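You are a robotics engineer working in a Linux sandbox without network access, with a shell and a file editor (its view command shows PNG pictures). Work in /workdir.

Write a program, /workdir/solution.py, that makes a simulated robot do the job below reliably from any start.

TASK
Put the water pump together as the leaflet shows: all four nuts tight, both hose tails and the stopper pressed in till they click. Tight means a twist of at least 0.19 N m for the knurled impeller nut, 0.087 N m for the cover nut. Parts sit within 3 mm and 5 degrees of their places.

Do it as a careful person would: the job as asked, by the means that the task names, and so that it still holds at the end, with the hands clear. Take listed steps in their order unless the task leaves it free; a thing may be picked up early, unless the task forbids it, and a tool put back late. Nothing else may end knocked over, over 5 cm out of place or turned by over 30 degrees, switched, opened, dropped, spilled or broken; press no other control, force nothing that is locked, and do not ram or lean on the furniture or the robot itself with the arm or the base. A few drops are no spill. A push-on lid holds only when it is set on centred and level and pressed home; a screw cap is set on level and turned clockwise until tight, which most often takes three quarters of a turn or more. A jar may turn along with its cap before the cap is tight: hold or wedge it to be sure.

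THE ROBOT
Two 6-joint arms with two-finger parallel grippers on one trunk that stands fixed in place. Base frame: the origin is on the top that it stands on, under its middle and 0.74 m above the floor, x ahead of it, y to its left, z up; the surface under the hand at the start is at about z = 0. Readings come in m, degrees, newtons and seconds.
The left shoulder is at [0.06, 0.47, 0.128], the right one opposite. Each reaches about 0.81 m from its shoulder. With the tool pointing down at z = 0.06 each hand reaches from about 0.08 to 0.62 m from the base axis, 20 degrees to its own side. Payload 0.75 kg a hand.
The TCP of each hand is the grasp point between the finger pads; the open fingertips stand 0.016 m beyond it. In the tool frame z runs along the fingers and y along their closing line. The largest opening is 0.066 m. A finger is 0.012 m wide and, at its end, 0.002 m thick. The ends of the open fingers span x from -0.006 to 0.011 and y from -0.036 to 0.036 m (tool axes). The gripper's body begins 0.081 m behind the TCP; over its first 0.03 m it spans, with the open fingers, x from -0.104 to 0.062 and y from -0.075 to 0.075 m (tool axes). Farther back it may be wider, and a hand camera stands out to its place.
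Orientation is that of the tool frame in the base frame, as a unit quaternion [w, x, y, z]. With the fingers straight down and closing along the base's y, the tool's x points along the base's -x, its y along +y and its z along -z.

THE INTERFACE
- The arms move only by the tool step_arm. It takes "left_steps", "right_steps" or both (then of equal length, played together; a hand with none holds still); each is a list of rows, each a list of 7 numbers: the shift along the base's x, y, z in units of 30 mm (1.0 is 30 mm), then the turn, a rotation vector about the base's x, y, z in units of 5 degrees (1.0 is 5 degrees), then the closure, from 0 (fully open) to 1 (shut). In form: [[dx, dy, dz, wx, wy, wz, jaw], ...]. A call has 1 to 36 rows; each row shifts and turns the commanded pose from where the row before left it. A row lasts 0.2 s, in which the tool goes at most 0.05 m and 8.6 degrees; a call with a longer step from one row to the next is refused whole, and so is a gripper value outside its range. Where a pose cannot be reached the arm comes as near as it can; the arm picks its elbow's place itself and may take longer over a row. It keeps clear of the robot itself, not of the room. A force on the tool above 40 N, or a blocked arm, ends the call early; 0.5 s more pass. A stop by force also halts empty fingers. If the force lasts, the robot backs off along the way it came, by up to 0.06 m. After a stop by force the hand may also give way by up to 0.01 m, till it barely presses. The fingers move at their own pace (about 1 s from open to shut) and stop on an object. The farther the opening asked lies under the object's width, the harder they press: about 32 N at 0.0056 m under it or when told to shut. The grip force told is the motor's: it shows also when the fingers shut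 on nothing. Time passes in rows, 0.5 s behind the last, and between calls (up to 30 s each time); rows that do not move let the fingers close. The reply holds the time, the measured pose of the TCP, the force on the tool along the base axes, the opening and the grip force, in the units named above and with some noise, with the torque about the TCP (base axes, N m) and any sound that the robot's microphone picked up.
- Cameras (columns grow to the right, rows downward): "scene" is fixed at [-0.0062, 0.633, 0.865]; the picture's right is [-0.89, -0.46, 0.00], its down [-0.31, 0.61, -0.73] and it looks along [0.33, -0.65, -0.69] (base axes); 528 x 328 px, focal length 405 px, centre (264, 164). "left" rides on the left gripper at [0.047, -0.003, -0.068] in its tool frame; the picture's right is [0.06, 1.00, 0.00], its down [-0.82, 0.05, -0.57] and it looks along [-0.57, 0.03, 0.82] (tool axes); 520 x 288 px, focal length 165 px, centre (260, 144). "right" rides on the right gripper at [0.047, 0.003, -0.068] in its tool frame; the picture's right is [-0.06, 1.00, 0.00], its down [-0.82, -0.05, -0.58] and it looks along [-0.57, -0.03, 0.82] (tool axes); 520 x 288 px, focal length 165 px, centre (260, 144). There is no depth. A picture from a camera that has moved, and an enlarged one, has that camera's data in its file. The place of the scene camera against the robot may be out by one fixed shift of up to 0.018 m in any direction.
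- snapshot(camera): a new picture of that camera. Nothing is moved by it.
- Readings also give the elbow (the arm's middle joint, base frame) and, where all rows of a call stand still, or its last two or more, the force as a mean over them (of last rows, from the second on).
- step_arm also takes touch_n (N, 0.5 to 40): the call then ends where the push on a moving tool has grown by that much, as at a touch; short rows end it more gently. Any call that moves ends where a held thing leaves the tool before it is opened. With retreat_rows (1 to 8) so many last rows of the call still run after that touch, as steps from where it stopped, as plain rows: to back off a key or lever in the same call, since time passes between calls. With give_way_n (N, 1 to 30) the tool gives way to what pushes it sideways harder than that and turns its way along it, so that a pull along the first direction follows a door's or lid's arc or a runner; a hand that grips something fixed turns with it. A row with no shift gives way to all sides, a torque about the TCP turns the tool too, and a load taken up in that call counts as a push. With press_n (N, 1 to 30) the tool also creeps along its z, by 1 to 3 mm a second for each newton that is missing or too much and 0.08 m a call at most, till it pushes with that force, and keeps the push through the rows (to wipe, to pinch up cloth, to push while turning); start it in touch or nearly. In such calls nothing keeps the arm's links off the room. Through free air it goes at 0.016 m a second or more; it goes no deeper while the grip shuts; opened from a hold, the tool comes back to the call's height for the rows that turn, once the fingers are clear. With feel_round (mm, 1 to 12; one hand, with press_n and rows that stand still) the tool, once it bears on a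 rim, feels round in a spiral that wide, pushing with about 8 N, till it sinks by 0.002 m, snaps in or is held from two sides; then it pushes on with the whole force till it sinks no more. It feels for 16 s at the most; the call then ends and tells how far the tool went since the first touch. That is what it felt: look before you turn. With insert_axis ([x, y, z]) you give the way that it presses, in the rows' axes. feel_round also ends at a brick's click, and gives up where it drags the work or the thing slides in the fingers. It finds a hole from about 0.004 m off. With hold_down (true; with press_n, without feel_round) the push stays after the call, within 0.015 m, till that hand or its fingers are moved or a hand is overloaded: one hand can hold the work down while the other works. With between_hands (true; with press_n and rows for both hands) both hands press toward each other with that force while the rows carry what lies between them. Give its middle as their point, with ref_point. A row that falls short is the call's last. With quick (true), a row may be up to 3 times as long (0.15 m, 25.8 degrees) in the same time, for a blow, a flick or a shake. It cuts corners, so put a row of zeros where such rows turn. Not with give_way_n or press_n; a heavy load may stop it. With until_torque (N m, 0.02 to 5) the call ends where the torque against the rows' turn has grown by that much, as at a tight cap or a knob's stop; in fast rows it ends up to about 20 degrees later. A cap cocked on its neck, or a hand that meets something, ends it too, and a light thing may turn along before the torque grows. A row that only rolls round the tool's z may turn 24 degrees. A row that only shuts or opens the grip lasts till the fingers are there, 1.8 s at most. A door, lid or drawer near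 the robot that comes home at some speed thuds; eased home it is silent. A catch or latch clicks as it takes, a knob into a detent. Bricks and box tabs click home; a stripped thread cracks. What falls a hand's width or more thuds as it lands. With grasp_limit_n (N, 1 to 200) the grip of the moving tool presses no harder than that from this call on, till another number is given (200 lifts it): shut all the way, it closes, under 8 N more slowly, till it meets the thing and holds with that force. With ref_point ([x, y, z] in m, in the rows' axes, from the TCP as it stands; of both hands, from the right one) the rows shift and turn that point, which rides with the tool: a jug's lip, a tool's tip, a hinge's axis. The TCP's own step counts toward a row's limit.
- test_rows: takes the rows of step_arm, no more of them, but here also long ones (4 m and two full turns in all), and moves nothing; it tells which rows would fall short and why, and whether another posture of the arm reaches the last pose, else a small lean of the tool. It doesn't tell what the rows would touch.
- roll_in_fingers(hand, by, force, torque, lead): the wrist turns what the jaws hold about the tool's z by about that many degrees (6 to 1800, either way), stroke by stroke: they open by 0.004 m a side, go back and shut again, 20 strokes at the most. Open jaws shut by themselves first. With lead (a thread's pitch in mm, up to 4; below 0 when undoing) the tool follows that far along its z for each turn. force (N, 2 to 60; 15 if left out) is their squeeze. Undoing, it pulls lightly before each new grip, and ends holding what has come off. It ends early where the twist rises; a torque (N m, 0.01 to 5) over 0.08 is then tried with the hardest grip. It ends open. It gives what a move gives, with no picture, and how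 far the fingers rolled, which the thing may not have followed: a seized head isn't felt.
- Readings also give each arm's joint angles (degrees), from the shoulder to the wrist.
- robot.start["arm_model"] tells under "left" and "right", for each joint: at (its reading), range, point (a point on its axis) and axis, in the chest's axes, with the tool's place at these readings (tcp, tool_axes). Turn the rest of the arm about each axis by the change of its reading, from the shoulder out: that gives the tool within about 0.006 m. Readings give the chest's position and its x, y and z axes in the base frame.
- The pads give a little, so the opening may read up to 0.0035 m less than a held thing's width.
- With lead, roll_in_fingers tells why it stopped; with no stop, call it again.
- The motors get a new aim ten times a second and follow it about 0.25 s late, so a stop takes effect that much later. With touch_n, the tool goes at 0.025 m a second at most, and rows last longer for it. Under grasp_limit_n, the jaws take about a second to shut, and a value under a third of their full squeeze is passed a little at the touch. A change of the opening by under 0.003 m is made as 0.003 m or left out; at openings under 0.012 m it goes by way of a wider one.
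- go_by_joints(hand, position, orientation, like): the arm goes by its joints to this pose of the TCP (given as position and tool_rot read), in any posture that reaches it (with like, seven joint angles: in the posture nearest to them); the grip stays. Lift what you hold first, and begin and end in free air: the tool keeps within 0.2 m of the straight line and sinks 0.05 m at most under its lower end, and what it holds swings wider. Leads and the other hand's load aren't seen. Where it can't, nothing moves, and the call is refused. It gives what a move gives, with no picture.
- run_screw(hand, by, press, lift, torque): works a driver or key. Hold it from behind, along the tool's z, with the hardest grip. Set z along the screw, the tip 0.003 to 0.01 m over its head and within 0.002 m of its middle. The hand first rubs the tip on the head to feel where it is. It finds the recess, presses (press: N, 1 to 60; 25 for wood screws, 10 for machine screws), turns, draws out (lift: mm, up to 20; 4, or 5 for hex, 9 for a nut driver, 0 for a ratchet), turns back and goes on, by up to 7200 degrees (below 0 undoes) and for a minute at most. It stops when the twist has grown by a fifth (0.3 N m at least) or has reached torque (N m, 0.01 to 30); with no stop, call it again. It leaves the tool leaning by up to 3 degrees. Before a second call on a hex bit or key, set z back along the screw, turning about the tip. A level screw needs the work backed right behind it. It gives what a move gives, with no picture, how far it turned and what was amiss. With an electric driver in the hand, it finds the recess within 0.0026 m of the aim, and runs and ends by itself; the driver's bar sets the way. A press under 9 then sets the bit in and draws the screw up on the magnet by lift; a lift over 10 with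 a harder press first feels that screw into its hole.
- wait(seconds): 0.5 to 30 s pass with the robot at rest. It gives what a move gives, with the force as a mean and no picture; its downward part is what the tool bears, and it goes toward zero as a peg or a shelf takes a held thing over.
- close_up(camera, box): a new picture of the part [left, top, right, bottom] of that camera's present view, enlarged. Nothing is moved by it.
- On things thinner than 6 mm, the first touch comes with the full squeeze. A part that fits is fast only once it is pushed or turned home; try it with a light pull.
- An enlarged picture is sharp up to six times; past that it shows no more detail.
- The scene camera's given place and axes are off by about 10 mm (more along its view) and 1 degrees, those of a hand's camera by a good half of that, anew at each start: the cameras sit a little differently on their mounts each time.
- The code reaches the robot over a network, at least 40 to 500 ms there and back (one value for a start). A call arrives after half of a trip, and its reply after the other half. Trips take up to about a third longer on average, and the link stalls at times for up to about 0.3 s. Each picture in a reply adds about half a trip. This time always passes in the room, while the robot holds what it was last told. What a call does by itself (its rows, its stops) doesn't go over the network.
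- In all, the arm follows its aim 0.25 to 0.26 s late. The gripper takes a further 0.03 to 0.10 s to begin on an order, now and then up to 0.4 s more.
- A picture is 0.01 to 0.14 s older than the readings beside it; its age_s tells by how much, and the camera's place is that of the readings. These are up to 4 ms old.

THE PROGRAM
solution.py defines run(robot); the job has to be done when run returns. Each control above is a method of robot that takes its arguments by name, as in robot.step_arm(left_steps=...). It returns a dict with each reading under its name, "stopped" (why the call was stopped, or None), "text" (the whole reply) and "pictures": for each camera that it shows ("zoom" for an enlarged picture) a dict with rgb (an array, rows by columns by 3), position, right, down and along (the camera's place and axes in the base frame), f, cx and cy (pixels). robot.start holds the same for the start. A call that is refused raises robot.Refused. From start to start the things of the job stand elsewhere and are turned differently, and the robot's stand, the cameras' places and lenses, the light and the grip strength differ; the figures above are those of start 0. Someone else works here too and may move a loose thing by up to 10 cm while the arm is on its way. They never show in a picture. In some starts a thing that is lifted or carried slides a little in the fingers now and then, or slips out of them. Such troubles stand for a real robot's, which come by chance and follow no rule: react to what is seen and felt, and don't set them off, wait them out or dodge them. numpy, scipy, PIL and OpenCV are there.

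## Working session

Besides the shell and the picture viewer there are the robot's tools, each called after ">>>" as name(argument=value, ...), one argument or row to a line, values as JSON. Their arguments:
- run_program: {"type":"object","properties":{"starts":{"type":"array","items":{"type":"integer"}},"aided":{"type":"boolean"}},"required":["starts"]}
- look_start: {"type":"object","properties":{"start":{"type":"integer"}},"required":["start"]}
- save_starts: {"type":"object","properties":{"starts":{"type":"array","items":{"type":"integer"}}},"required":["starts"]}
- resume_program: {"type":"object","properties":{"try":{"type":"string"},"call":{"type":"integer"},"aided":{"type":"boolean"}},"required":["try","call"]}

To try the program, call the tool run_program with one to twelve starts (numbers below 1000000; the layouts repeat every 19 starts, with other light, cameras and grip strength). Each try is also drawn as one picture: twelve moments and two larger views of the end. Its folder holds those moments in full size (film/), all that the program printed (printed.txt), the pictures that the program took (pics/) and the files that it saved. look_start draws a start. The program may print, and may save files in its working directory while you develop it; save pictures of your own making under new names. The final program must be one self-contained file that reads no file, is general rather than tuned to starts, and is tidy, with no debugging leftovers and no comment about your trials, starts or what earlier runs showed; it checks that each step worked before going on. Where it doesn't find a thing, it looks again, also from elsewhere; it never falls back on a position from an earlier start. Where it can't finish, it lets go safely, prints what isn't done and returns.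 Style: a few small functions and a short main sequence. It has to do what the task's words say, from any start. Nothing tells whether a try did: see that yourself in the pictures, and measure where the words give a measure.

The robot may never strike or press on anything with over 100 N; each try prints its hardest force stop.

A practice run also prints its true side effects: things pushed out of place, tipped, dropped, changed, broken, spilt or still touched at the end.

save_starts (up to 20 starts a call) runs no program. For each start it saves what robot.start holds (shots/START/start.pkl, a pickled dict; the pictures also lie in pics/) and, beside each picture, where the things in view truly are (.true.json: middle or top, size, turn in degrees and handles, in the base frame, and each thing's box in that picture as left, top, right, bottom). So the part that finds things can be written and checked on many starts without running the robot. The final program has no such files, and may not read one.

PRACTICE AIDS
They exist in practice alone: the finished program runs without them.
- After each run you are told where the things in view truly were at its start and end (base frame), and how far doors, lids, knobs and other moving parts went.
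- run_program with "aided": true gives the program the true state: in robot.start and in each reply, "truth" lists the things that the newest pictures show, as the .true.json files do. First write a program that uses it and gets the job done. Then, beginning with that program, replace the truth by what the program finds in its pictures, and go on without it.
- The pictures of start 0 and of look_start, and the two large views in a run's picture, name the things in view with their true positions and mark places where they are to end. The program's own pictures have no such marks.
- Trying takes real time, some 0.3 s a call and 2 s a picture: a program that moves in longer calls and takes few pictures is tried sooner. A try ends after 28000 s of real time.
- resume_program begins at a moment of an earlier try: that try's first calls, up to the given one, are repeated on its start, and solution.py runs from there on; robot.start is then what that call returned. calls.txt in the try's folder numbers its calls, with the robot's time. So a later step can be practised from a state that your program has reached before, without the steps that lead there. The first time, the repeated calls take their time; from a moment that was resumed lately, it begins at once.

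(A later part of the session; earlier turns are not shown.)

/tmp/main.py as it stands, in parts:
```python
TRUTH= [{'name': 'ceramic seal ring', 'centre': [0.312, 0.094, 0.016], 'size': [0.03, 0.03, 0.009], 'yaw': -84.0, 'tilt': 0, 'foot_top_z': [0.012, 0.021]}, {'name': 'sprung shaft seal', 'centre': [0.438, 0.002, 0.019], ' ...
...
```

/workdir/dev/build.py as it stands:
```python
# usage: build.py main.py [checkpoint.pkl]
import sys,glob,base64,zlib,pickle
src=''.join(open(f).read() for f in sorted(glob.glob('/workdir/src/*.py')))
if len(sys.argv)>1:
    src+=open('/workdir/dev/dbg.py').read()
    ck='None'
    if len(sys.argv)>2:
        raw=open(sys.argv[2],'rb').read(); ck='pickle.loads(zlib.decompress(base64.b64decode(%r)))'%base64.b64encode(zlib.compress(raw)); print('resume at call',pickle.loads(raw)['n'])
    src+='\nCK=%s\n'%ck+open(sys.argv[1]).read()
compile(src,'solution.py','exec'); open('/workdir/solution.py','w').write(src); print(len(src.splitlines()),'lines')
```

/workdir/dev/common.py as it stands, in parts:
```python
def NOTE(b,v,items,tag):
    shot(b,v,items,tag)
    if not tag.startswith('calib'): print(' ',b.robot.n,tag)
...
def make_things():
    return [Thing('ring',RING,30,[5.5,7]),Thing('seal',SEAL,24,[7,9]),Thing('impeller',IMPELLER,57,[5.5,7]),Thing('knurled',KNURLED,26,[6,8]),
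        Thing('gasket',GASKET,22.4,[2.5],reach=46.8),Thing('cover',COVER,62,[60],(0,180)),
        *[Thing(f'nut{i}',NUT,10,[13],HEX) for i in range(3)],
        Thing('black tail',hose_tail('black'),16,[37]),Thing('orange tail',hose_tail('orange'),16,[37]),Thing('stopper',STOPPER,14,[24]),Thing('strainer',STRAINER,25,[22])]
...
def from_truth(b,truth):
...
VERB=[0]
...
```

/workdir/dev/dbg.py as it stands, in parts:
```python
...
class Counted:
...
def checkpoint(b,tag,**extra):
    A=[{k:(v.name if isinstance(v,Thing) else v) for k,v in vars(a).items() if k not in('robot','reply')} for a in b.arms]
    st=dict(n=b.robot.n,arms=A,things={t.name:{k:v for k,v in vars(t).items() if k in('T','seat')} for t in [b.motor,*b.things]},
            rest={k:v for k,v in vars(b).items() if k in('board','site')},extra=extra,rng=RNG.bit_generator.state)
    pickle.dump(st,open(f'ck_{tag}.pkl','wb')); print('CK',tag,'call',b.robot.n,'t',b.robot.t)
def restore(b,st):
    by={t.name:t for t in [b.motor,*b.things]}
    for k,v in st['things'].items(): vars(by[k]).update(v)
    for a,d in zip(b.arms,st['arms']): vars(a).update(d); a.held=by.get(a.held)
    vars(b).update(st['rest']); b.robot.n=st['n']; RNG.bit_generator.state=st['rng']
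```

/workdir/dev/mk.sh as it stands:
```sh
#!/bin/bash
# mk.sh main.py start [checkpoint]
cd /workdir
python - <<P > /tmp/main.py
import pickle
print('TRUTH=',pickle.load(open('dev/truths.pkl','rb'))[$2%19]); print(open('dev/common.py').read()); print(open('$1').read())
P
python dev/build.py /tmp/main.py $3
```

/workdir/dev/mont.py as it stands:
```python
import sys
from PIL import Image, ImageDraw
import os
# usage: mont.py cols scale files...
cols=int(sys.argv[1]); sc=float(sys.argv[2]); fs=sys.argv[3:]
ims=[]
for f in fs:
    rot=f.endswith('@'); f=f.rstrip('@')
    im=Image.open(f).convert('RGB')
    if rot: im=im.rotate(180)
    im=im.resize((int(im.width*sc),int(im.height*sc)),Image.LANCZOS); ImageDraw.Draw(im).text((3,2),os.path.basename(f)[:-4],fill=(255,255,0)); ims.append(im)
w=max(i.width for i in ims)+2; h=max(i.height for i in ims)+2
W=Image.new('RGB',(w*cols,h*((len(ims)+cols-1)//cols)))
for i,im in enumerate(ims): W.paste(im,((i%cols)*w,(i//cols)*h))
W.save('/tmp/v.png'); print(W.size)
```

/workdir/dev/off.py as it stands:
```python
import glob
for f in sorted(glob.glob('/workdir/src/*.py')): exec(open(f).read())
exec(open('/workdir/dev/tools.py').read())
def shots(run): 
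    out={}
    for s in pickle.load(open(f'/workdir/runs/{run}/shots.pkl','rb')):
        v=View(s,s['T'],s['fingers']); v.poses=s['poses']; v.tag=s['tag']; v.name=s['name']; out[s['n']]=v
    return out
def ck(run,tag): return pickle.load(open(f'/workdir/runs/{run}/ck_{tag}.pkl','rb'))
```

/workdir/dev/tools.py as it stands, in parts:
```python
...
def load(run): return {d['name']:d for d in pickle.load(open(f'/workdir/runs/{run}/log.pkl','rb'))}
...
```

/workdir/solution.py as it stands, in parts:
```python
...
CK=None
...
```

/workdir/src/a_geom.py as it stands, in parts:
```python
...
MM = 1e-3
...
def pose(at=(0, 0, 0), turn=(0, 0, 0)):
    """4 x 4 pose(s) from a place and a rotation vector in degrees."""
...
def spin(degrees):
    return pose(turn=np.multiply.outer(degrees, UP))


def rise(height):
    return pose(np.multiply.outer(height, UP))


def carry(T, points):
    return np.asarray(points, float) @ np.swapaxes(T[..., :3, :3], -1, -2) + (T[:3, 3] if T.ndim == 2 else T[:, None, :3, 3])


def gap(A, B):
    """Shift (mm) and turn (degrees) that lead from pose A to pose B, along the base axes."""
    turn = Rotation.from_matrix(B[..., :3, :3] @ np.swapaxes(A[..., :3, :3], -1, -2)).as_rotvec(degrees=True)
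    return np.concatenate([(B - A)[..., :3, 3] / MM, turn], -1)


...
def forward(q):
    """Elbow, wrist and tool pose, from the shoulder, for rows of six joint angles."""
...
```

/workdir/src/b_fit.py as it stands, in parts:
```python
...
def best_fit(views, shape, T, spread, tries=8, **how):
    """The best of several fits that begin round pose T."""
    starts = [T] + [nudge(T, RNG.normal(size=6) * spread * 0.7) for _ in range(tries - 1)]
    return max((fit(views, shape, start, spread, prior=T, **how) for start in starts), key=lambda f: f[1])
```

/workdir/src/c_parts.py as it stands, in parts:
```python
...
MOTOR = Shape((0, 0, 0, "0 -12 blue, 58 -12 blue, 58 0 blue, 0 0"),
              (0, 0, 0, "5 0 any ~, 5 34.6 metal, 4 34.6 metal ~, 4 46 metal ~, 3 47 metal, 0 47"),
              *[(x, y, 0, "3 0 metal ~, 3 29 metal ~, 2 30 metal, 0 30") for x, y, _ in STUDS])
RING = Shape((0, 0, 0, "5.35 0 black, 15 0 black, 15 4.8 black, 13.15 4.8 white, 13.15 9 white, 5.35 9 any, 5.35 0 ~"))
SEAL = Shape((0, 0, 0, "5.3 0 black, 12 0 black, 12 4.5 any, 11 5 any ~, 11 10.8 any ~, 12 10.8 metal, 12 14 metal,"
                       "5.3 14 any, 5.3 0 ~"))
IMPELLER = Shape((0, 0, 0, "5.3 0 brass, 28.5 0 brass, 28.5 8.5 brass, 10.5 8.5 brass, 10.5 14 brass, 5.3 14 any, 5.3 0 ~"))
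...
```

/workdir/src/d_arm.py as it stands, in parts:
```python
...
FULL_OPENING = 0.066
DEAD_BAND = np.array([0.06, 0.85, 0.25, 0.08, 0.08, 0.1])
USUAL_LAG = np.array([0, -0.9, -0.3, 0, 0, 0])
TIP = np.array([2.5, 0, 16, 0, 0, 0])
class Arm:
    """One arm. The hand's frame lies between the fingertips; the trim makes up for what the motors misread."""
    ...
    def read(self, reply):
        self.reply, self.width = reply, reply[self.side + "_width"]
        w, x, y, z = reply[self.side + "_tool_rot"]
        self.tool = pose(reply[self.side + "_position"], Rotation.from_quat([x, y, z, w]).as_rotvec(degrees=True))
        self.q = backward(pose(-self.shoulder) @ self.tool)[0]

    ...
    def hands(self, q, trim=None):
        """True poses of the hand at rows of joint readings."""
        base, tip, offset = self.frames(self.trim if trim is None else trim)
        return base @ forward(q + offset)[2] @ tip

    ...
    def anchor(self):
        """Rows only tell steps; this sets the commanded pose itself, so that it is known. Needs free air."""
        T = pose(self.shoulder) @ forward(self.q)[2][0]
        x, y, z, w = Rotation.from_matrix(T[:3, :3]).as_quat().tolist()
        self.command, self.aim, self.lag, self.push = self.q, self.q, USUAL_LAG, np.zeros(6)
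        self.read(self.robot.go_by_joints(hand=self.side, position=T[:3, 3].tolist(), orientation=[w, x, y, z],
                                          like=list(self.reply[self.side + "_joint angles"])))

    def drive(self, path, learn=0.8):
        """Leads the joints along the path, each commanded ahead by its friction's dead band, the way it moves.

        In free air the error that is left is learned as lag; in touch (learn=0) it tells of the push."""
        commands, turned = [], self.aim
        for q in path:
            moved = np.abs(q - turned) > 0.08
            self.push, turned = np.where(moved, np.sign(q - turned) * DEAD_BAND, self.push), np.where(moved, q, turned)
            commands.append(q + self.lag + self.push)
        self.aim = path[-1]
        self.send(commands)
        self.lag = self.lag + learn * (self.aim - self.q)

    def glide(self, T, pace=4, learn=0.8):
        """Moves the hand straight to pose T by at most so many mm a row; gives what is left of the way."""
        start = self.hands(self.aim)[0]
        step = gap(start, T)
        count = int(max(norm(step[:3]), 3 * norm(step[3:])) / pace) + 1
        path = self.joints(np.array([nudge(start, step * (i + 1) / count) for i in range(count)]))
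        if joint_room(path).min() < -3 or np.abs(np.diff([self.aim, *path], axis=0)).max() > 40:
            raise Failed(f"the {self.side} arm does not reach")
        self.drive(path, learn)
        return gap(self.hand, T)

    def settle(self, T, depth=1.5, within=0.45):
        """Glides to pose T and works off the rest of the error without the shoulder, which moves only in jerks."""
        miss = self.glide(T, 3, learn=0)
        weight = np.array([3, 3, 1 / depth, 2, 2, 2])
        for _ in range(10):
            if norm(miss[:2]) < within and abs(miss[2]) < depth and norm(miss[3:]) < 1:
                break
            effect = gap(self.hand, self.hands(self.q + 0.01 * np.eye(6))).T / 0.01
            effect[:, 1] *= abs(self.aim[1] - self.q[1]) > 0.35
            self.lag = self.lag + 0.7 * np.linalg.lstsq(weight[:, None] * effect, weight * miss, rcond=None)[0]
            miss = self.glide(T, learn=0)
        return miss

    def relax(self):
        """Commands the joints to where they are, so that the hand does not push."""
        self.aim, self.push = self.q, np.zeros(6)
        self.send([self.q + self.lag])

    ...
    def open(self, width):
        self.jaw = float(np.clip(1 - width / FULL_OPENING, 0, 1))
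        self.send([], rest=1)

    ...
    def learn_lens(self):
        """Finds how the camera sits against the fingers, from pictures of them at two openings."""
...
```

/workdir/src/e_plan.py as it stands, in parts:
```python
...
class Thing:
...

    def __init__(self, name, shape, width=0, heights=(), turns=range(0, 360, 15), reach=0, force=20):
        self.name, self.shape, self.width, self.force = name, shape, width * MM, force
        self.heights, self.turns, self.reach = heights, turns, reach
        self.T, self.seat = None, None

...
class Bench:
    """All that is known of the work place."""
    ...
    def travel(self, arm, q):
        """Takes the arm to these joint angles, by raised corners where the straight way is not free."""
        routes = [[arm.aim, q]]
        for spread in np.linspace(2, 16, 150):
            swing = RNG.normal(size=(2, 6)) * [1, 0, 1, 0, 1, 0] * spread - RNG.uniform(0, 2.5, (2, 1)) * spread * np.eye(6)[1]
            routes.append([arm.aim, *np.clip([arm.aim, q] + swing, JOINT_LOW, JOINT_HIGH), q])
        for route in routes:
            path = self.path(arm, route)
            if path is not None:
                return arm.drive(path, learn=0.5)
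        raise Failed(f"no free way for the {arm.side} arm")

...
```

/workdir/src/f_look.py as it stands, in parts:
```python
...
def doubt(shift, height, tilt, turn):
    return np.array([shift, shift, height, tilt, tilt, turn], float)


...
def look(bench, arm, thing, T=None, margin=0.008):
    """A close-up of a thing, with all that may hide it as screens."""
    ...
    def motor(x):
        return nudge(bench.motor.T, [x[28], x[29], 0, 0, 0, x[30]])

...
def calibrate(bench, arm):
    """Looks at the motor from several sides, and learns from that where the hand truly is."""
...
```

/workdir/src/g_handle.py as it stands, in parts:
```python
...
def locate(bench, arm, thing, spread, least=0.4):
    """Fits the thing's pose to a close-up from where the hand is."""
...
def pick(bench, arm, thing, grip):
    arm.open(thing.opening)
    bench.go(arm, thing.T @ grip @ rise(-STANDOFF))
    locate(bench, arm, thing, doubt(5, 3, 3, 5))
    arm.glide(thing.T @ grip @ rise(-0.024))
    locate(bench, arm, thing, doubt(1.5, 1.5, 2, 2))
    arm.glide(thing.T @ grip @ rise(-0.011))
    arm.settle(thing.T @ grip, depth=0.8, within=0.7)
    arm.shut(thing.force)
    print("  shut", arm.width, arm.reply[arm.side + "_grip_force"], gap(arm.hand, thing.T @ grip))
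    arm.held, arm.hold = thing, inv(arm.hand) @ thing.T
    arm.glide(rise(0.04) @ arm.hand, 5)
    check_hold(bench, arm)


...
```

>>> run_program(
  starts=[0],
)

```text
start 0: the program ran to its end; ended at 258 s after 160 calls; force stops 0; side effects: none; picture: runs/023_start0/film.png
truly, at the start (base frame, m): ceramic seal ring middle [0.312, 0.094, 0.016], turned -84.0 degrees; sprung shaft seal middle [0.438, 0.002, 0.019], turned -85.0 degrees; brass impeller middle [0.202, 0.141, 0.019], turned 12.0 degrees; pump gasket middle [0.4, 0.095, 0.026], turned -90.0 degrees; pump cover middle [0.364, -0.424, 0.046], turned -46.0 degrees; inlet strainer middle [0.369, -0.277, 0.028], turned 25.0 degrees; knurled impeller nut middle [0.48, -0.179, 0.018], turned 180.0 degrees; cover nut middle [0.282, 0.016, 0.017], turned -177.0 degrees; cover nut middle [0.422, -0.238, 0.017], turned -177.0 degrees; cover nut middle [0.495, -0.133, 0.017], turned -176.0 degrees; black hose tail middle [0.17, -0.347, 0.014], turned 62.0 degrees; orange hose tail middle [0.491, -0.069, 0.026], turned 33.0 degrees; priming stopper middle [0.203, -0.145, 0.019], turned 133.0 degrees; pump motor middle [0.33, -0.15, 0.098], turned -90.0 degrees; pump work board middle [0.475, -0.15, 0.006], turned -90.0 degrees; nut driver middle [0.5, -0.35, 0.027], turned -90.0 degrees
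truly, at the end (base frame, m): ceramic seal ring middle [0.33, -0.149, 0.141], turned -90.0 degrees; sprung shaft seal middle [0.331, -0.15, 0.172], turned -102.0 degrees; brass impeller middle [0.33, -0.148, 0.186], turned 0.0 degrees; pump gasket middle [0.4, 0.095, 0.026], turned -90.0 degrees; pump cover middle [0.364, -0.424, 0.046], turned -46.0 degrees; knurled impeller nut middle [0.48, -0.179, 0.018], turned 180.0 degrees; cover nut middle [0.282, 0.016, 0.017], turned -177.0 degrees; cover nut middle [0.495, -0.133, 0.017], turned -176.0 degrees; black hose tail middle [0.17, -0.347, 0.014], turned 62.0 degrees; orange hose tail middle [0.491, -0.069, 0.026], turned 33.0 degrees; priming stopper middle [0.203, -0.145, 0.019], turned 133.0 degrees; pump motor middle [0.33, -0.15, 0.098], turned -90.0 degrees; pump work board middle [0.475, -0.15, 0.006], turned -90.0 degrees; gasket rest middle [0.4, 0.095, 0.018], turned -90.0 degrees; nut driver middle [0.5, -0.35, 0.027], turned -90.0 degrees; pump leaflet middle [0.644, -0.02, 0.145], turned -90.0 degrees
 ]
    g 127 [-1.4 -0.6  0.4 -0.2  0.2 -0. ] lag [ 0.  -1.3 -0.8 -0.2  0.2  0.3]
    g 128 [-0.9 -0.6  0.5 -0.1  0.1 -0. ] lag [ 0.1 -1.3 -0.9 -0.1  0.5  0.3]
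    g 129 [-0.9 -0.6  0.5 -0.1  0.1 -0. ] lag [ 0.1 -1.3 -1.  -0.   0.8  0.3]
    g 130 [ 0.4  1.9 -0.2  0.5 -0.3  0.1] lag [ 0.1 -1.3 -1.1  0.   1.   0.4]
    g 131 [-0.  -0.7 -0.8 -0.  -0.2  0. ] lag [ 0.1 -1.3 -1.  -0.1  0.6  0.3]
    g 132 [-0.4 -0.7 -0.6  0.   0.1  0.1] lag [ 0.2 -1.3 -0.9 -0.3  0.6  0.4]
    g 133 [-0.4 -0.7 -0.6  0.   0.1  0.1] lag [ 0.2 -1.3 -0.8 -0.2  0.6  0.3]
    g 134 [-0.1  0.  -0.3  0.1  0.2  0.1] lag [ 0.2 -1.3 -0.7 -0.1  0.7  0.2]
  shut 0.0566 17.8 [-0.8  0.6  0.2  0.2  0.   0.2]
    g 136 [ 1.4  5.2 15.3  1.8 -0.4  0.2] lag [ 0.1 -1.9 -1.6 -0.1  0.7  0.1]
  137 impeller 0.43 [ 0.7 -0.6  1.1  0.8 -0.   0. ]
    g 139 [ 0.1 -0.5 -5.4 -0.2  0.1 -0.2] lag [ 0.  -1.3 -0.4 -0.   0.1  0.2]
  140 impeller 0.44 [ 0.3  0.4  0.1 -0.3 -0.4 -0. ]
  141 motor 0.88 [-0.3  0.  -0.2  0.  -0.5  0.1]
    g 142 [-0.   0.6 -0.7  0.1 -0.1 -0.1] lag [ 0.  -1.3 -0.4 -0.   0.1  0.2]
    g 143 [-0.6  0.1  1.3  0.   0.1 -0.1] lag [ 0.1 -1.3 -0.3 -0.  -0.1  0.3]
    g 144 [-0.5  0.1  1.3  0.   0.1 -0.1] lag [ 0.1 -1.3 -0.5  0.   0.2  0.3]
    g 145 [-0.1  0.5  1.5  0.1 -0.1 -0.1] lag [ 0.1 -1.3 -0.7  0.1  0.4  0.4]
    g 146 [ 1.6  0.5  1.2  0.  -0.4  0.2] lag [ 0.2 -1.3 -0.9  0.1  0.5  0.5]
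    g 147 [ 1.7  0.9  0.8  0.2 -0.5  0.2] lag [ 0.2 -1.3 -1.  -0.1  0.4  0.4]
    g 148 [ 1.3  0.6  0.3  0.  -0.4  0.2] lag [ 0.2 -1.3 -1.1 -0.2  0.1  0.3]
    g 149 [-0.3 -0.8 -0.2 -0.4  0.2 -0.3] lag [ 0.2 -1.3 -1.1 -0.4 -0.1  0.2]
    g 150 [-1.2  0.6 -0.5 -0.1  0.4 -0.1] lag [ 0.2 -1.3 -1.1 -0.5  0.   0.5]
    g 151 [-1.1  0.5 -0.5 -0.1  0.3  0.2] lag [ 0.3 -1.3 -1.  -0.4  0.   0.6]
    g 152 [-0.1 -0.5 -0.2 -0.1  0.3  0.2] lag [ 0.3 -1.3 -1.  -0.3  0.   0.5]
    g 153 [-1.3 -1.7 -4.2 -0.4  0.8  0.3] lag [ 0.3 -1.3 -1.  -0.3  0.   0.5]
  lower 18 [-1.3 -1.7 -4.2 -0.4  0.8  0.3] [0.5, 1.1, 7.7] 0.0566
    g 154 [-1.1 -1.9 -9.4 -0.9  0.9  0.2] lag [ 0.3 -1.3 -1.  -0.3  0.   0.5]
  lower 8 [-1.1 -1.9 -9.4 -0.9  0.9  0.2] [-1.0, -1.1, 10.3] 0.0566
    g 155 [ -1.6  -2.8 -12.   -1.3   1.2  -0. ] lag [ 0.3 -1.3 -1.  -0.3  0.   0.5]
  lower 2 [ -1.6  -2.8 -12.   -1.3   1.2  -0. ] [0.6, 0.7, 15.6] 0.057
  156 low
    g 159 [ 0.1 -0.8 -1.8 -0.4  0.5 -0.1] lag [ 0.2 -1.1 -1.  -0.2  0.4  0.5]
  160 impeller 0.44 [-0.9 -1.3  3.1 -2.   0.6 -0. ]
impeller seat [ 1.   2.2 17.1 -0.7 -0.7 -0.1]
CK imp call 160 t 257.5
```

```bash
cd /workdir && head -70 runs/023_start0/printed.txt | cut -c1-130
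```

```text
right [-0.   0.2 -0.5 -0.1 -0.   1.6 -0.  -0.2 -0.5  0.2 -2.5 -0.   0.  -0.8] [0.4 0.1 0.7 0.5 0.8 0.3]
left [-0.1 -0.3 -0.6  0.4  1.1  0.9 -0.1 -0.2  0.1  0.3 -2.9  0.1  0.9 -2.7] [0.5 0.4 0.9 0.7 0.9 0.3]
CK cal call 48 t 112.4
ring -4.979720090987897 right 15.000000000000014 [0.4 0.4 5.1]
  52 ring 0.83 [-3.8  1.5 -0.7  0.   0.1  0. ]
    g 53 [-1.   1.1  5.   0.4 -0.2 -0. ] lag [ 0.2 -1.5 -0.4 -0.1  0.1  0.3]
  54 ring 0.73 [ 0.3  0.  -0.1 -0.2  0.1 -0. ]
    g 55 [ 0.5  0.1  0.5  0.1  0.  -0. ] lag [ 0.1 -1.5 -0.5 -0.   0.1  0.2]
    g 56 [ 0.8 -0.4  1.   0.1  0.  -0. ] lag [ 0.1 -1.5 -0.5 -0.   0.1  0.2]
    g 57 [ 0.  -1.   1.5 -0.  -0.  -0.1] lag [ 0.  -1.5 -0.7 -0.   0.3  0.2]
    g 58 [ 0.  -1.   1.5 -0.  -0.  -0.1] lag [ 0.  -1.5 -0.9 -0.   0.7  0.2]
    g 59 [ 0.2  0.9 -0.3  0.5 -0.2  0.3] lag [ 0.  -1.5 -1.2 -0.1  1.2  0.2]
    g 60 [-0.7  0.6 -1.   0.3 -0.1  0.2] lag [ 0.  -1.5 -1.1 -0.   0.9  0.1]
    g 61 [-0.7  0.6 -1.   0.3 -0.1  0.2] lag [ 0.1 -1.5 -0.9  0.   0.7 -0. ]
    g 62 [-0.8 -0.8 -1.3 -0.  -0.  -0.1] lag [ 0.1 -1.5 -0.8  0.   0.5 -0.1]
    g 63 [-1.3 -1.  -1.4 -0.1  0.1 -0.1] lag [ 0.1 -1.5 -0.7 -0.   0.5  0. ]
    g 64 [-1.4 -1.  -1.4 -0.   0.2 -0.1] lag [ 0.2 -1.5 -0.5 -0.   0.6  0.1]
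    g 65 [-0.5  0.9  2.5  0.4 -0.1 -0.2] lag [ 0.2 -1.5 -0.4  0.1  0.7  0.2]
    g 66 [-0.   1.3  2.6  0.4 -0.2  0.3] lag [ 0.3 -1.5 -0.7  0.1  0.9  0.3]
  shut 0.0288 19.1 [ 1.9  2.   2.5  0.7 -0.5  0.4]
    g 68 [ 2.5  2.4  6.1  1.2 -0.5  0.1] lag [ 0.1 -2.  -0.5  0.2  0.2  0.2]
  69 ring 0.70 [-0.4 -0.1  0.2  0.  -0.2  0. ]
    g 71 [ 1.  -0.8 -4.  -0.4  0.2 -0.1] lag [ 0.1 -1.1 -0.4  0.  -0.1  0.2]
  72 ring 0.71 [ 0.2  0.4 -0.2  0.1 -0.1  0. ]
  73 motor 0.84 [-0.2  0.1 -0.1 -0.  -0.1 -0.2]
    g 74 [-0.3 -0.3  0.5 -0.1  0.1  0. ] lag [ 0.1 -1.1 -0.4  0.  -0.1  0.2]
    g 75 [-0.3 -0.5  0.9 -0.3  0.2  0.1] lag [ 0.1 -1.1 -0.4  0.  -0.1  0.2]
  lower 41 [-0.3 -0.5  0.9 -0.3  0.2  0.1] [1.3, 1.6, 4.8] 0.0288
    g 76 [-0.4 -0.3 -0.3 -0.2  0.2 -0. ] lag [ 0.1 -1.1 -0.4  0.  -0.1  0.2]
  lower 28 [-0.4 -0.3 -0.3 -0.2  0.2 -0. ] [0.0, -0.4, 5.4] 0.0288
    g 77 [-1.  -0.3 -0.4 -0.   0.2  0. ] lag [ 0.1 -1.1 -0.4  0.  -0.1  0.2]
  lower 14 [-1.  -0.3 -0.4 -0.   0.2  0. ] [-0.7, -0.2, 6.4] 0.0288
    g 78 [-0.9 -0.4 -0.  -0.2  0.2 -0. ] lag [ 0.1 -1.1 -0.4  0.  -0.1  0.2]
  lower 2 [-0.9 -0.4 -0.  -0.2  0.2 -0. ] [-0.1, 0.3, 4.4] 0.0288
  79 low
    g 82 [-0.2  0.5  2.4 -0.1  0.2  0.2] lag [ 0.1 -1.  -0.9  0.2  0.5 -0.1]
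  83 ring 0.79 [-0.2 -0.1 -3.  -0.2  0.6  0. ]
ring seat [ 0.9  0.6 -0.8  0.   0.3 -0. ]
CK ring call 83 t 163.4
seal -3.708006500870451 right 15.000000000000014 [0.7 0.7 5.1]
  86 seal 0.76 [-2.8  2.6 -0.5  0.3 -0.2  0. ]
    g 87 [-0.1  0.5  0.4  0.3 -0.1 -0.2] lag [ 0.2 -1.4 -0.2  0.  -0.1  0.4]
  88 seal 0.74 [-0.1  0.2  0.  -0.1  0.1  0. ]
    g 89 [ 1.2  0.6  2.2  0.3 -0.2  0.3] lag [ 0.1 -1.5 -0.4  0.2 -0.1  0. ]
    g 90 [ 1.8 -0.8  1.6  0.  -0.2 -0.2] lag [ 0.1 -1.5 -0.4  0.2 -0.1  0. ]
    g 91 [ 1.1 -0.5  1.7  0.  -0.3 -0.1] lag [ 0.  -1.5 -0.6  0.   0.1  0.1]
    g 92 [-0.4 -0.8  0.  -0.2  0.  -0.1] lag [-0.  -1.5 -0.8 -0.1  0.3  0.2]
    g 93 [-1.7  0.3 -1.   0.1  0.   0.2] lag [ 0.  -1.5 -0.8 -0.3  0.5  0.4]
    g 94 [-1.9  0.4 -1.   0.2  0.   0.3] lag [ 0.1 -1.5 -0.7 -0.2  0.5  0.3]
    g 95 [-1.8  0.4 -1.   0.2  0.1  0.1] lag [ 0.1 -1.5 -0.6 -0.   0.5  0.1]
    g 96 [-1.2 -0.6 -1.   0.   0.2  0. ] lag [ 0.2 -1.5 -0.4  0.1  0.5  0.1]
    g 97 [-0.7 -0.9 -1.   0.1  0.2 -0.1] lag [ 0.2 -1.5 -0.3  0.3  0.6  0. ]
    g 98 [ 2.   0.6  1.4  0.5 -0.7 -0.1] lag [ 0.1 -1.5 -0.2  0.4  0.7  0. ]
    g 99 [ 0.7 -1.   1.3  0.2 -0.3  0. ] lag [ 0.1 -1.7  0.1  0.2 -0.   0.1]
    g 100 [ 0.8 -0.6  3.1  0.1 -0.2  0. ] lag [ 0.1 -2.1  0.6  0.1 -0.4  0.1]
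  shut 0.023 18.2 [ 2.6 -2.6  3.1 -0.3 -0.  -0. ]
    g 102 [ 2.   2.5  9.2  0.7 -0.6  0.1] lag [ 0.1 -2.3 -0.1  0.1 -0.1  0. ]
  103 seal 0.74 [-3.   2.6  0.7 -0.2 -0.1  0. ]
    g 105 [ 0.6  1.  -1.7 -0.1 -0.  -0. ] lag [ 0.2 -2.  -0.  -0.1 -0.3  0.3]
  106 seal 0.68 [ 0.4  0.1  0.1  0.3 -0.1  0. ]
  107 motor 0.84 [ 0.3 -0.2  0.   0.1  0.1  0.1]
    g 108 [ 0.6  0.4 -3.  -0.7  0.4 -0. ] lag [ 0.2 -2.  -0.  -0.1 -0.3  0.3]
    g 109 [ 0.1  0.  -0.7 -0.4  0.3 -0.1] lag [ 0.2 -1.5 -0.3 -0.2  0.   0.3]
    g 110 [ 0.3  0.3 -1.6 -0.4  0.1 -0.1] lag [ 0.2 -1.5 -0.3 -0.2  0.   0.3]
  lower 32 [ 0.3  0.3 -1.6 -0.4  0.1 -0.1] [0.4, 1.9, 3.6] 0.023
    g 111 [-0.2 -0.3 -4.2 -0.5  0.4  0.3] lag [ 0.2 -1.5 -0.3 -0.2  0.   0.3]
  lower 19 [-0.2 -0.3 -4.2 -0.5  0.4  0.3] [-0.1, -0.4, 10.1] 0.023
    g 112 [ -2.2  -1.6 -10.8  -1.2   1.2   0.2] lag [ 0.2 -1.5 -0.3 -0.2  0.   0.3]
  lower 2 [ -2.2  -1.6 -10.8  -1.2   1.2   0.2] [2.5, 3.3, 14.8] 0.023
  113 low
```

```bash
cd /workdir && sed -n 70,80p runs/023_start0/printed.txt | cut -c1-120; cd runs/023_start0; python ../../dev/mont.py 3 0.9 s0079*.png s0106*.png s0113*.png s0117*.png s0137*.png s0141*.png s0156*.png s0160*.png s012*imp*.png
```

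```text
  113 low
    g 116 [1.2 1.5 0.  0.1 0.1 0.3] lag [ 0.1 -1.2 -0.7  0.   0.1 -0.1]
  117 seal 0.43 [-0.8 -0.1  2.3  0.7  0.9  0. ]
seal seat [ 1.9  1.6 14.9  2.  -0.4 -0.3]
CK seal call 117 t 206.4
impeller -4.319942363267877 right 15.000000000000014 [ 0.9 -0.5  3.1]
  120 impeller 0.44 [-4.1  0.6 -2.7  1.4 -0.8 -0. ]
    g 121 [ 0.5  0.9  1.9  0.2 -0.3 -0.3] lag [ 0.2 -1.4 -0.7 -0.3  0.1  0.4]
  122 impeller 0.40 [-0.1 -0.2  0.3 -0.3  0.2  0. ]
    g 123 [ 1.3 -0.7 -0.3 -0.2  0.2  0.2] lag [-0.  -1.3 -1.  -0.   0.4 -0. ]
    g 124 [ 0.5  1.2 -0.6  0.2  0.   0.2] lag [-0.  -1.3 -1.  -0.   0.4 -0. ]
(1410, 1044)
```

View /tmp/v.png

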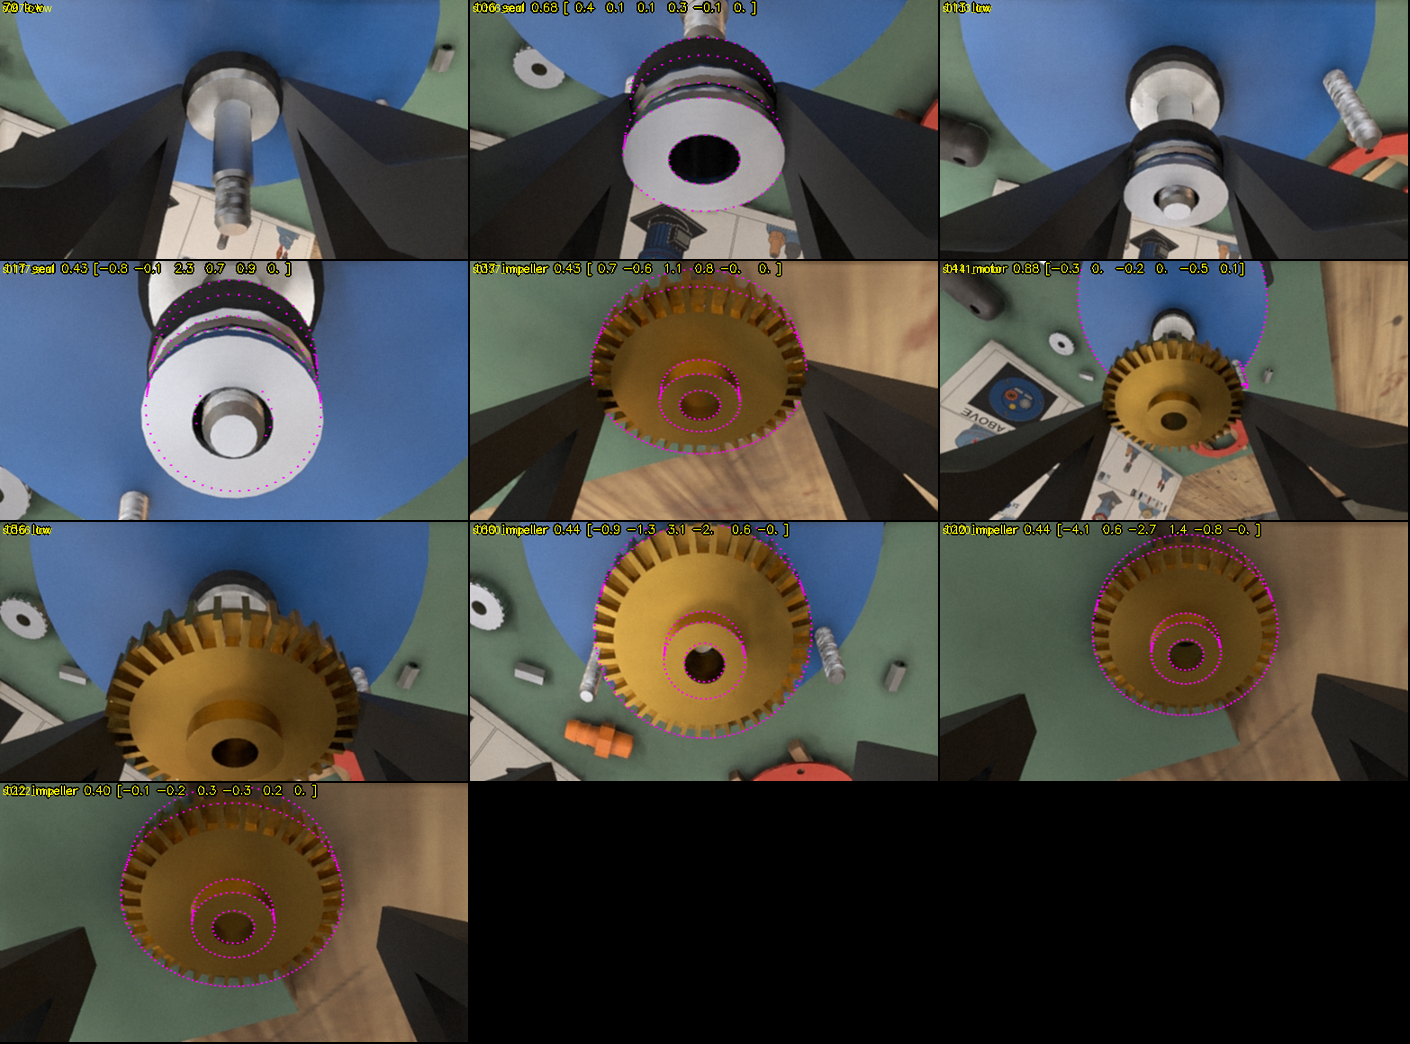

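```bash
cd /workdir && python - <<'E'
exec(open('/workdir/dev/off.py').read())
S=shots('023_start0'); C=ck('023_start0','imp'); lens=C['arms'][1]['lens']; W=C['things']['motor']['T']
for n,m,sh in((79,72,RING),(113,106,SEAL),(156,140,IMPELLER)):
    v=S[n]; H=v.T@inv(lens); hold=inv(S[m].T@inv(lens))@S[m].poses[0]
    T,s=best_fit([v],sh,H@hold,doubt(2,3,3,1),tries=60); v.screens=[(sh,T)]
    M,s2=best_fit([v],MOTOR,W,doubt(3,4,1,1),tries=60)
    print(n,round(s,2),'in hand moved',gap(H@hold,T),'motor',round(s2,2),gap(W,M),'rel',gap(M,T))
E
```

```text
79 0.71 in hand moved [-0.13 -0.02  0.17  0.06  0.54  0.  ] motor 0.84 [ 0.34  0.07 -0.02 -0.17  0.55 -0.  ] rel [ 0.6   0.72  2.5   0.33  0.09 -0.2 ]
113 0.64 in hand moved [-1.95 -1.19  6.71 -1.23  2.96  0.  ] motor 0.84 [ 0.44  0.09 -0.13 -0.02  0.33 -0.04] rel [  0.54   0.39  28.58  -0.21   1.84 -15.39]
156 0.4 in hand moved [-0.77 -1.25  4.33 -0.09 -0.34 -0.  ] motor 0.97 [ 0.06  0.12 -0.28 -0.02  0.1  -0.13] rel [ 0.84  2.1  41.67 -1.   -2.45 89.99]
```

```bash
cd /workdir && python - <<'E'
s=open('src/d_arm.py').read()
a=s.index('    def settle('); b=s.index('    def relax(')
s=s[:a]+'''    def arrive(self, T, within=0.6, depth=1.5):
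        """Glides to pose T. The joints stick and slip in small moves, so a miss is mended by a new run-up."""
        back = gap(T, self.hands(self.aim)[0])[:3]
        for again in (True, True, True, True, False):
            miss = self.glide(T, 3, learn=0.7)
            if not again or (norm(miss[:2]) < within and abs(miss[2]) < depth):
                return miss
            self.glide(pose(back / norm(back) * 0.014) @ T, 5, learn=0)
            within += 0.1

'''+s[b:]
s=s.replace("def glide(self, T, pace=4, learn=0.8)","def glide(self, T, pace=4, learn=0.0)").replace("def drive(self, path, learn=0.8)","def drive(self, path, learn=0.0)").replace("[0.06, 0.85, 0.25","[0.06, 1.1, 0.3").replace("[0, -0.9, -0.3,","[0, -1.3, -0.4,")
open('src/d_arm.py','w').write(s)
s=open('src/e_plan.py').read()
s=s.replace("arm.drive(path, learn=0.5)","arm.drive(path)")
open('src/e_plan.py','w').write(s)
s=open('src/g_handle.py').read()
s=s.replace("arm.glide(thing.T @ grip @ rise(-0.024))","arm.glide(thing.T @ grip @ rise(-0.02), learn=0.8)")
s=s.replace("""    arm.glide(thing.T @ grip @ rise(-0.011))
    arm.settle(thing.T @ grip, depth=0.8, within=0.7)
""","""    arm.arrive(thing.T @ grip, within=1, depth=1)
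""").replace("rise(0.04) @ arm.hand","rise(0.05) @ arm.hand")
open('src/g_handle.py','w').write(s)
open('dev/common.py','a').write('''
LOG=[]
_send=Arm.send
def send(s,commands,rest=0):
    q0=s.q; _send(s,commands,rest); r=s.reply
    LOG.append(dict(side=s.side,q0=q0,q=s.q,cmd=s.command,push=s.push,aim=s.aim,F=r[s.side+'_force'],M=r[s.side+'_torque'],held=s.held and s.held.name,n=s.robot.n))
    for k in r:
        if 'sound' in k or 'hear' in k: print('  SOUND',s.robot.n,k,r[k])
Arm.send=send
_dump=dump
def dump(): _dump(); pickle.dump(LOG,open('log.pkl','wb'))
SPINS=spin(np.arange(0,360,15))
def begin(robot):
    b=Bench(Counted(robot)); b.things=make_things(); from_truth(b,TRUTH)
    if CK: restore(b,CK)
    else:
        for a in b.arms[::-1]:
            b.travel(a,np.array([np.copysign(25,a.shoulder[1]),-8,102,0,78,0.]))
            a.anchor(); a.learn_lens(); calibrate(b,a)
        checkpoint(b,'cal')
    return b,{t.name:t for t in b.things}
def run(robot):
    try: main(*begin(robot))
    except Exception: print(traceback.format_exc()[-700:])
    dump()
''')
s=open('dev/common.py').read().replace("reach=46.8)","reach=46.8,force=15)")
open('dev/common.py','w').write(s)
s=open('src/e_plan.py').read().replace("force=20","force=200")
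open('src/e_plan.py','w').write(s)
E
cat > dev/m5.py <<'E'
def main(b,T):
    a=b.arms[1]; VERB[0]=1
    a.lag=np.array([.1,-1.4,-.4,0,0,.2])
    H=a.hand; R=H.copy(); R[:3,3]=0
    top=lambda z: pose(carry(b.motor.T,[0,0,z*MM]))@R@rise(0.000)
    a.open(0.015); a.glide(top(85)); a.glide(top(68),learn=.8); a.arrive(top(52))
    for z in (44,36,28,20,14,8,2,-4):
        m=a.glide(top(z),2); print(z,'z',round(z-m[2],1),a.reply['right_force'],a.reply['right_torque'])
        if z==8: print([l for l in a.reply['text'].split('\n') if not l.startswith(('left','right','chest'))])
    NOTE(b,look(b,a,b.motor,margin=-.03),[],'low')
    a.glide(top(70))
    T['seal'].T=b.motor.T@rise(.009); locate(b,a,T['seal'],doubt(1,4,1,1),0)
    checkpoint(b,'seal')
E
dev/mk.sh dev/m5.py 0 runs/023_start0/ck_seal.pkl
```

```text
resume at call 117
883 lines
```

>>> resume_program(
  try="023_start0",
  call=117,
)

```text
start 0: the program ran to its end; ended at 227 s after 14 calls; force stops 1, the hardest at 44 N; side effects: wet end seal is still touched; picture: runs/024_start0/film.png
truly, at the start (base frame, m): ceramic seal ring middle [0.312, 0.094, 0.016], turned -84.0 degrees; sprung shaft seal middle [0.438, 0.002, 0.019], turned -85.0 degrees; brass impeller middle [0.202, 0.141, 0.019], turned 12.0 degrees; pump gasket middle [0.4, 0.095, 0.026], turned -90.0 degrees; pump cover middle [0.364, -0.424, 0.046], turned -46.0 degrees; inlet strainer middle [0.369, -0.277, 0.028], turned 25.0 degrees; knurled impeller nut middle [0.48, -0.179, 0.018], turned 180.0 degrees; cover nut middle [0.282, 0.016, 0.017], turned -177.0 degrees; cover nut middle [0.422, -0.238, 0.017], turned -177.0 degrees; cover nut middle [0.495, -0.133, 0.017], turned -176.0 degrees; black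 hose tail middle [0.17, -0.347, 0.014], turned 62.0 degrees; orange hose tail middle [0.491, -0.069, 0.026], turned 33.0 degrees; priming stopper middle [0.203, -0.145, 0.019], turned 133.0 degrees; pump motor middle [0.33, -0.15, 0.098], turned -90.0 degrees; pump work board middle [0.475, -0.15, 0.006], turned -90.0 degrees; nut driver middle [0.5, -0.35, 0.027], turned -90.0 degrees
truly, at the end (base frame, m): ceramic seal ring middle [0.331, -0.149, 0.141], turned -90.0 degrees; sprung shaft seal middle [0.331, -0.149, 0.153], turned -101.0 degrees; brass impeller middle [0.202, 0.141, 0.019], turned 12.0 degrees; pump gasket middle [0.4, 0.095, 0.026], turned -90.0 degrees; pump cover middle [0.364, -0.424, 0.046], turned -46.0 degrees; inlet strainer middle [0.369, -0.277, 0.028], turned 25.0 degrees; knurled impeller nut middle [0.48, -0.179, 0.018], turned 180.0 degrees; cover nut middle [0.282, 0.016, 0.017], turned -177.0 degrees; cover nut middle [0.495, -0.133, 0.017], turned -176.0 degrees; black hose tail middle [0.17, -0.347, 0.014], turned 62.0 degrees; orange hose tail middle [0.491, -0.069, 0.026], turned 33.0 degrees; priming stopper middle [0.203, -0.145, 0.019], turned 133.0 degrees; pump motor middle [0.33, -0.15, 0.098], turned -90.0 degrees; pump work board middle [0.475, -0.15, 0.006], turned -90.0 degrees; gasket rest middle [0.4, 0.095, 0.018], turned -90.0 degrees; nut driver middle [0.5, -0.35, 0.027], turned -90.0 degrees
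    g 119 [ 0.6  1.4 -1.1 -0.4  0.3  0.2] lag [ 0.1 -1.4 -0.4  0.   0.   0.2]
    g 120 [ 0.7  1.  -4.7 -0.7  0.4  0.1] lag [ 0.1 -0.8 -0.5 -0.1  0.1  0.1]
    g 121 [-0.7 -0.2  3.9  0.4 -0.3  0.3] lag [ 0.1 -1.2 -0.5 -0.   0.1 -0.1]
    g 122 [ 0.4  0.9 -0.8 -0.1  0.2 -0. ] lag [ 0.1 -1.2 -0.5 -0.   0.1 -0.1]
    g 123 [ 0.1 -0.1 -0.1  0.1 -0.  -0.4] lag [ 0.2 -1.2 -0.4 -0.1  0.   0.2]
    g 124 [-0.3 -1.  -0.4 -0.  -0.  -0.3] lag [ 0.2 -1.2 -0.4 -0.1  0.   0.2]
44 z 44.4 [2.5, 1.9, 10.4] [-0.2, 0.27, -0.05]
    g 125 [-1.3 -1.7 -8.3 -0.8  0.6 -0.1] lag [ 0.2 -1.2 -0.4 -0.1  0.   0.2]
36 z 44.3 [-0.4, 0.2, 19.6] [-0.27, 0.34, 0.0]
    g 126 [ -1.1  -1.5 -11.4  -1.1   0.9  -0. ] lag [ 0.2 -1.2 -0.4 -0.1  0.   0.2]
28 z 39.4 [-2.6, 0.9, 19.9] [-0.31, 0.33, -0.05]
    g 127 [ -1.   -1.8 -13.4  -1.3   1.1  -0.1] lag [ 0.2 -1.2 -0.4 -0.1  0.   0.2]
20 z 33.4 [-1.7, -1.2, 19.3] [-0.33, 0.26, -0.01]
    g 128 [ -0.9  -1.6 -15.4  -1.5   1.1  -0.2] lag [ 0.2 -1.2 -0.4 -0.1  0.   0.2]
14 z 29.4 [-4.2, -2.6, 20.2] [-0.26, 0.27, -0.03]
    g 129 [ -1.1  -1.7 -16.3  -1.7   1.3  -0. ] lag [ 0.2 -1.2 -0.4 -0.1  0.   0.2]
8 z 24.3 [-3.2, -2.5, 20.8] [-0.34, 0.29, -0.02]
['t: 224.8']
    g 130 [ -1.1  -1.9 -22.1  -1.9   1.6   0.1] lag [ 0.2 -1.2 -0.4 -0.1  0.   0.2]
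2 z 24.1 [-7.2, -4.9, 35.9] [-0.62, 0.43, -0.17]
  STOP 131 step_arm stopped in row 3 (right hand): the force on the tool passed its limit at 44 N (the readings are from after the stop); the commanded pose is now the measured one
)
  File "solution.py", line 840, in glide
    m=_glide(s,T,*a,**k)
  File "solution.py", line 453, in glide
    self.drive(path, learn)
    ~~~~~~~~~~^^^^^^^^^^^^^
  File "solution.py", line 442, in drive
    self.send(commands)
    ~~~~~~~~~^^^^^^^^^^
  File "solution.py", line 848, in send
    q0=s.q; _send(s,commands,rest); r=s.reply
            ~~~~~^^^^^^^^^^^^^^^^^
  File "solution.py", line 422, in send
    raise Failed(f"the {self.side} arm was stopped: {self.reply['stopped']}")
<run_path>.Failed: the right arm was stopped: stopped in row 3 (right hand): the force on the tool passed its limit at 44 N (the readings are from after the stop); the commanded pose is now the measured one
```

```bash
cd /workdir && python - <<'E'
exec(open('/workdir/dev/off.py').read())
L=pickle.load(open('runs/024_start0/log.pkl','rb'))
rows=[]
for l in L:
    J=gap(forward(l['q'])[2][0],forward(l['q']+0.01*np.eye(6))[2]).T/0.01
    tau=(J[:3].T@np.array(l['F']))*1e-3*57.3+J[3:].T@np.array(l['M'])
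    lag=l['cmd']-l['q']; rows.append((tau,lag)); print(l['n'],'lag',lag,'tau',tau,l['F'])
t=np.array([r[0] for r in rows]); g=np.array([r[1] for r in rows])
for j in range(6):
    p=np.polyfit(g[:,j],t[:,j],1); print(j,p,np.std(np.polyval(p,g[:,j])-t[:,j]))
E
```

```text
118 lag [ 0.07 -1.75 -0.83  0.08 -0.04  0.08] tau [-0.09  1.87  2.22  0.05  0.52 -0.02] [-1.3, -2.0, -5.6]
119 lag [ 0.19 -1.86 -1.36 -0.02  0.62  0.1 ] tau [-0.31  1.7   1.32 -0.06 -0.04 -0.05] [1.0, -0.3, -4.5]
120 lag [ 0.19 -1.73 -0.27 -0.15  0.07  0.19] tau [ 0.29 -0.06 -3.1  -0.05 -1.98 -0.  ] [6.4, 8.7, 3.3]
121 lag [ 0.22 -0.25 -0.19 -0.07 -0.01 -0.03] tau [-0.45 -1.47 -1.56 -0.28 -0.25 -0.02] [1.7, 0.3, 4.2]
122 lag [ 0.22 -1.96 -1.08  0.13  0.33 -0.12] tau [ 0.16  2.36  2.26  0.14  0.32 -0.03] [-0.9, -0.6, -6.4]
123 lag [ 0.22 -0.12 -0.12 -0.15 -0.07  0.46] tau [-0.24 -1.5  -1.77 -0.2  -0.39  0.01] [1.6, 1.1, 4.4]
124 lag [ 0.24 -0.26  0.13 -0.28 -0.13  0.68] tau [-0.33 -3.81 -4.02 -0.31 -0.79  0.04] [2.5, 1.9, 10.4]
125 lag [ 0.24  0.37  0.68 -0.2  -0.32  0.56] tau [ 0.18 -7.78 -6.5  -0.27 -0.67 -0.02] [-0.4, 0.2, 19.6]
126 lag [ 0.2   0.8   0.67 -0.13 -0.34  0.42] tau [ 1.02 -7.92 -6.4   0.08 -0.55  0.02] [-2.6, 0.9, 19.9]
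127 lag [ 0.13  1.04  0.72 -0.06 -0.39  0.34] tau [ 0.21 -7.76 -5.93 -0.33 -0.32 -0.04] [-1.7, -1.2, 19.3]
128 lag [ 0.21  1.34  0.69 -0.22 -0.4   0.64] tau [ 0.6  -8.31 -5.65 -0.08  0.04  0.  ] [-4.2, -2.6, 20.2]
129 lag [ 0.18  1.54  0.57 -0.1  -0.24  0.33] tau [ 0.32 -8.43 -5.93 -0.26 -0.05 -0.03] [-3.2, -2.5, 20.8]
130 lag [ 0.06  1.98  1.09  0.05 -0.89  0.15] tau [  0.8  -14.63  -9.91  -0.34   0.14   0.06] [-7.2, -4.9, 35.9]
0 [-2.05  0.54] 0.4188345280737267
1 [-3.57 -4.53] 1.5610330140451105
2 [-4.69 -3.21] 0.9719488419613048
3 [ 0.5 -0.1] 0.1506647278613671
4 [-0.07 -0.32] 0.6058620707684834
5 [ 0.05 -0.02] 0.02786864254687183
```

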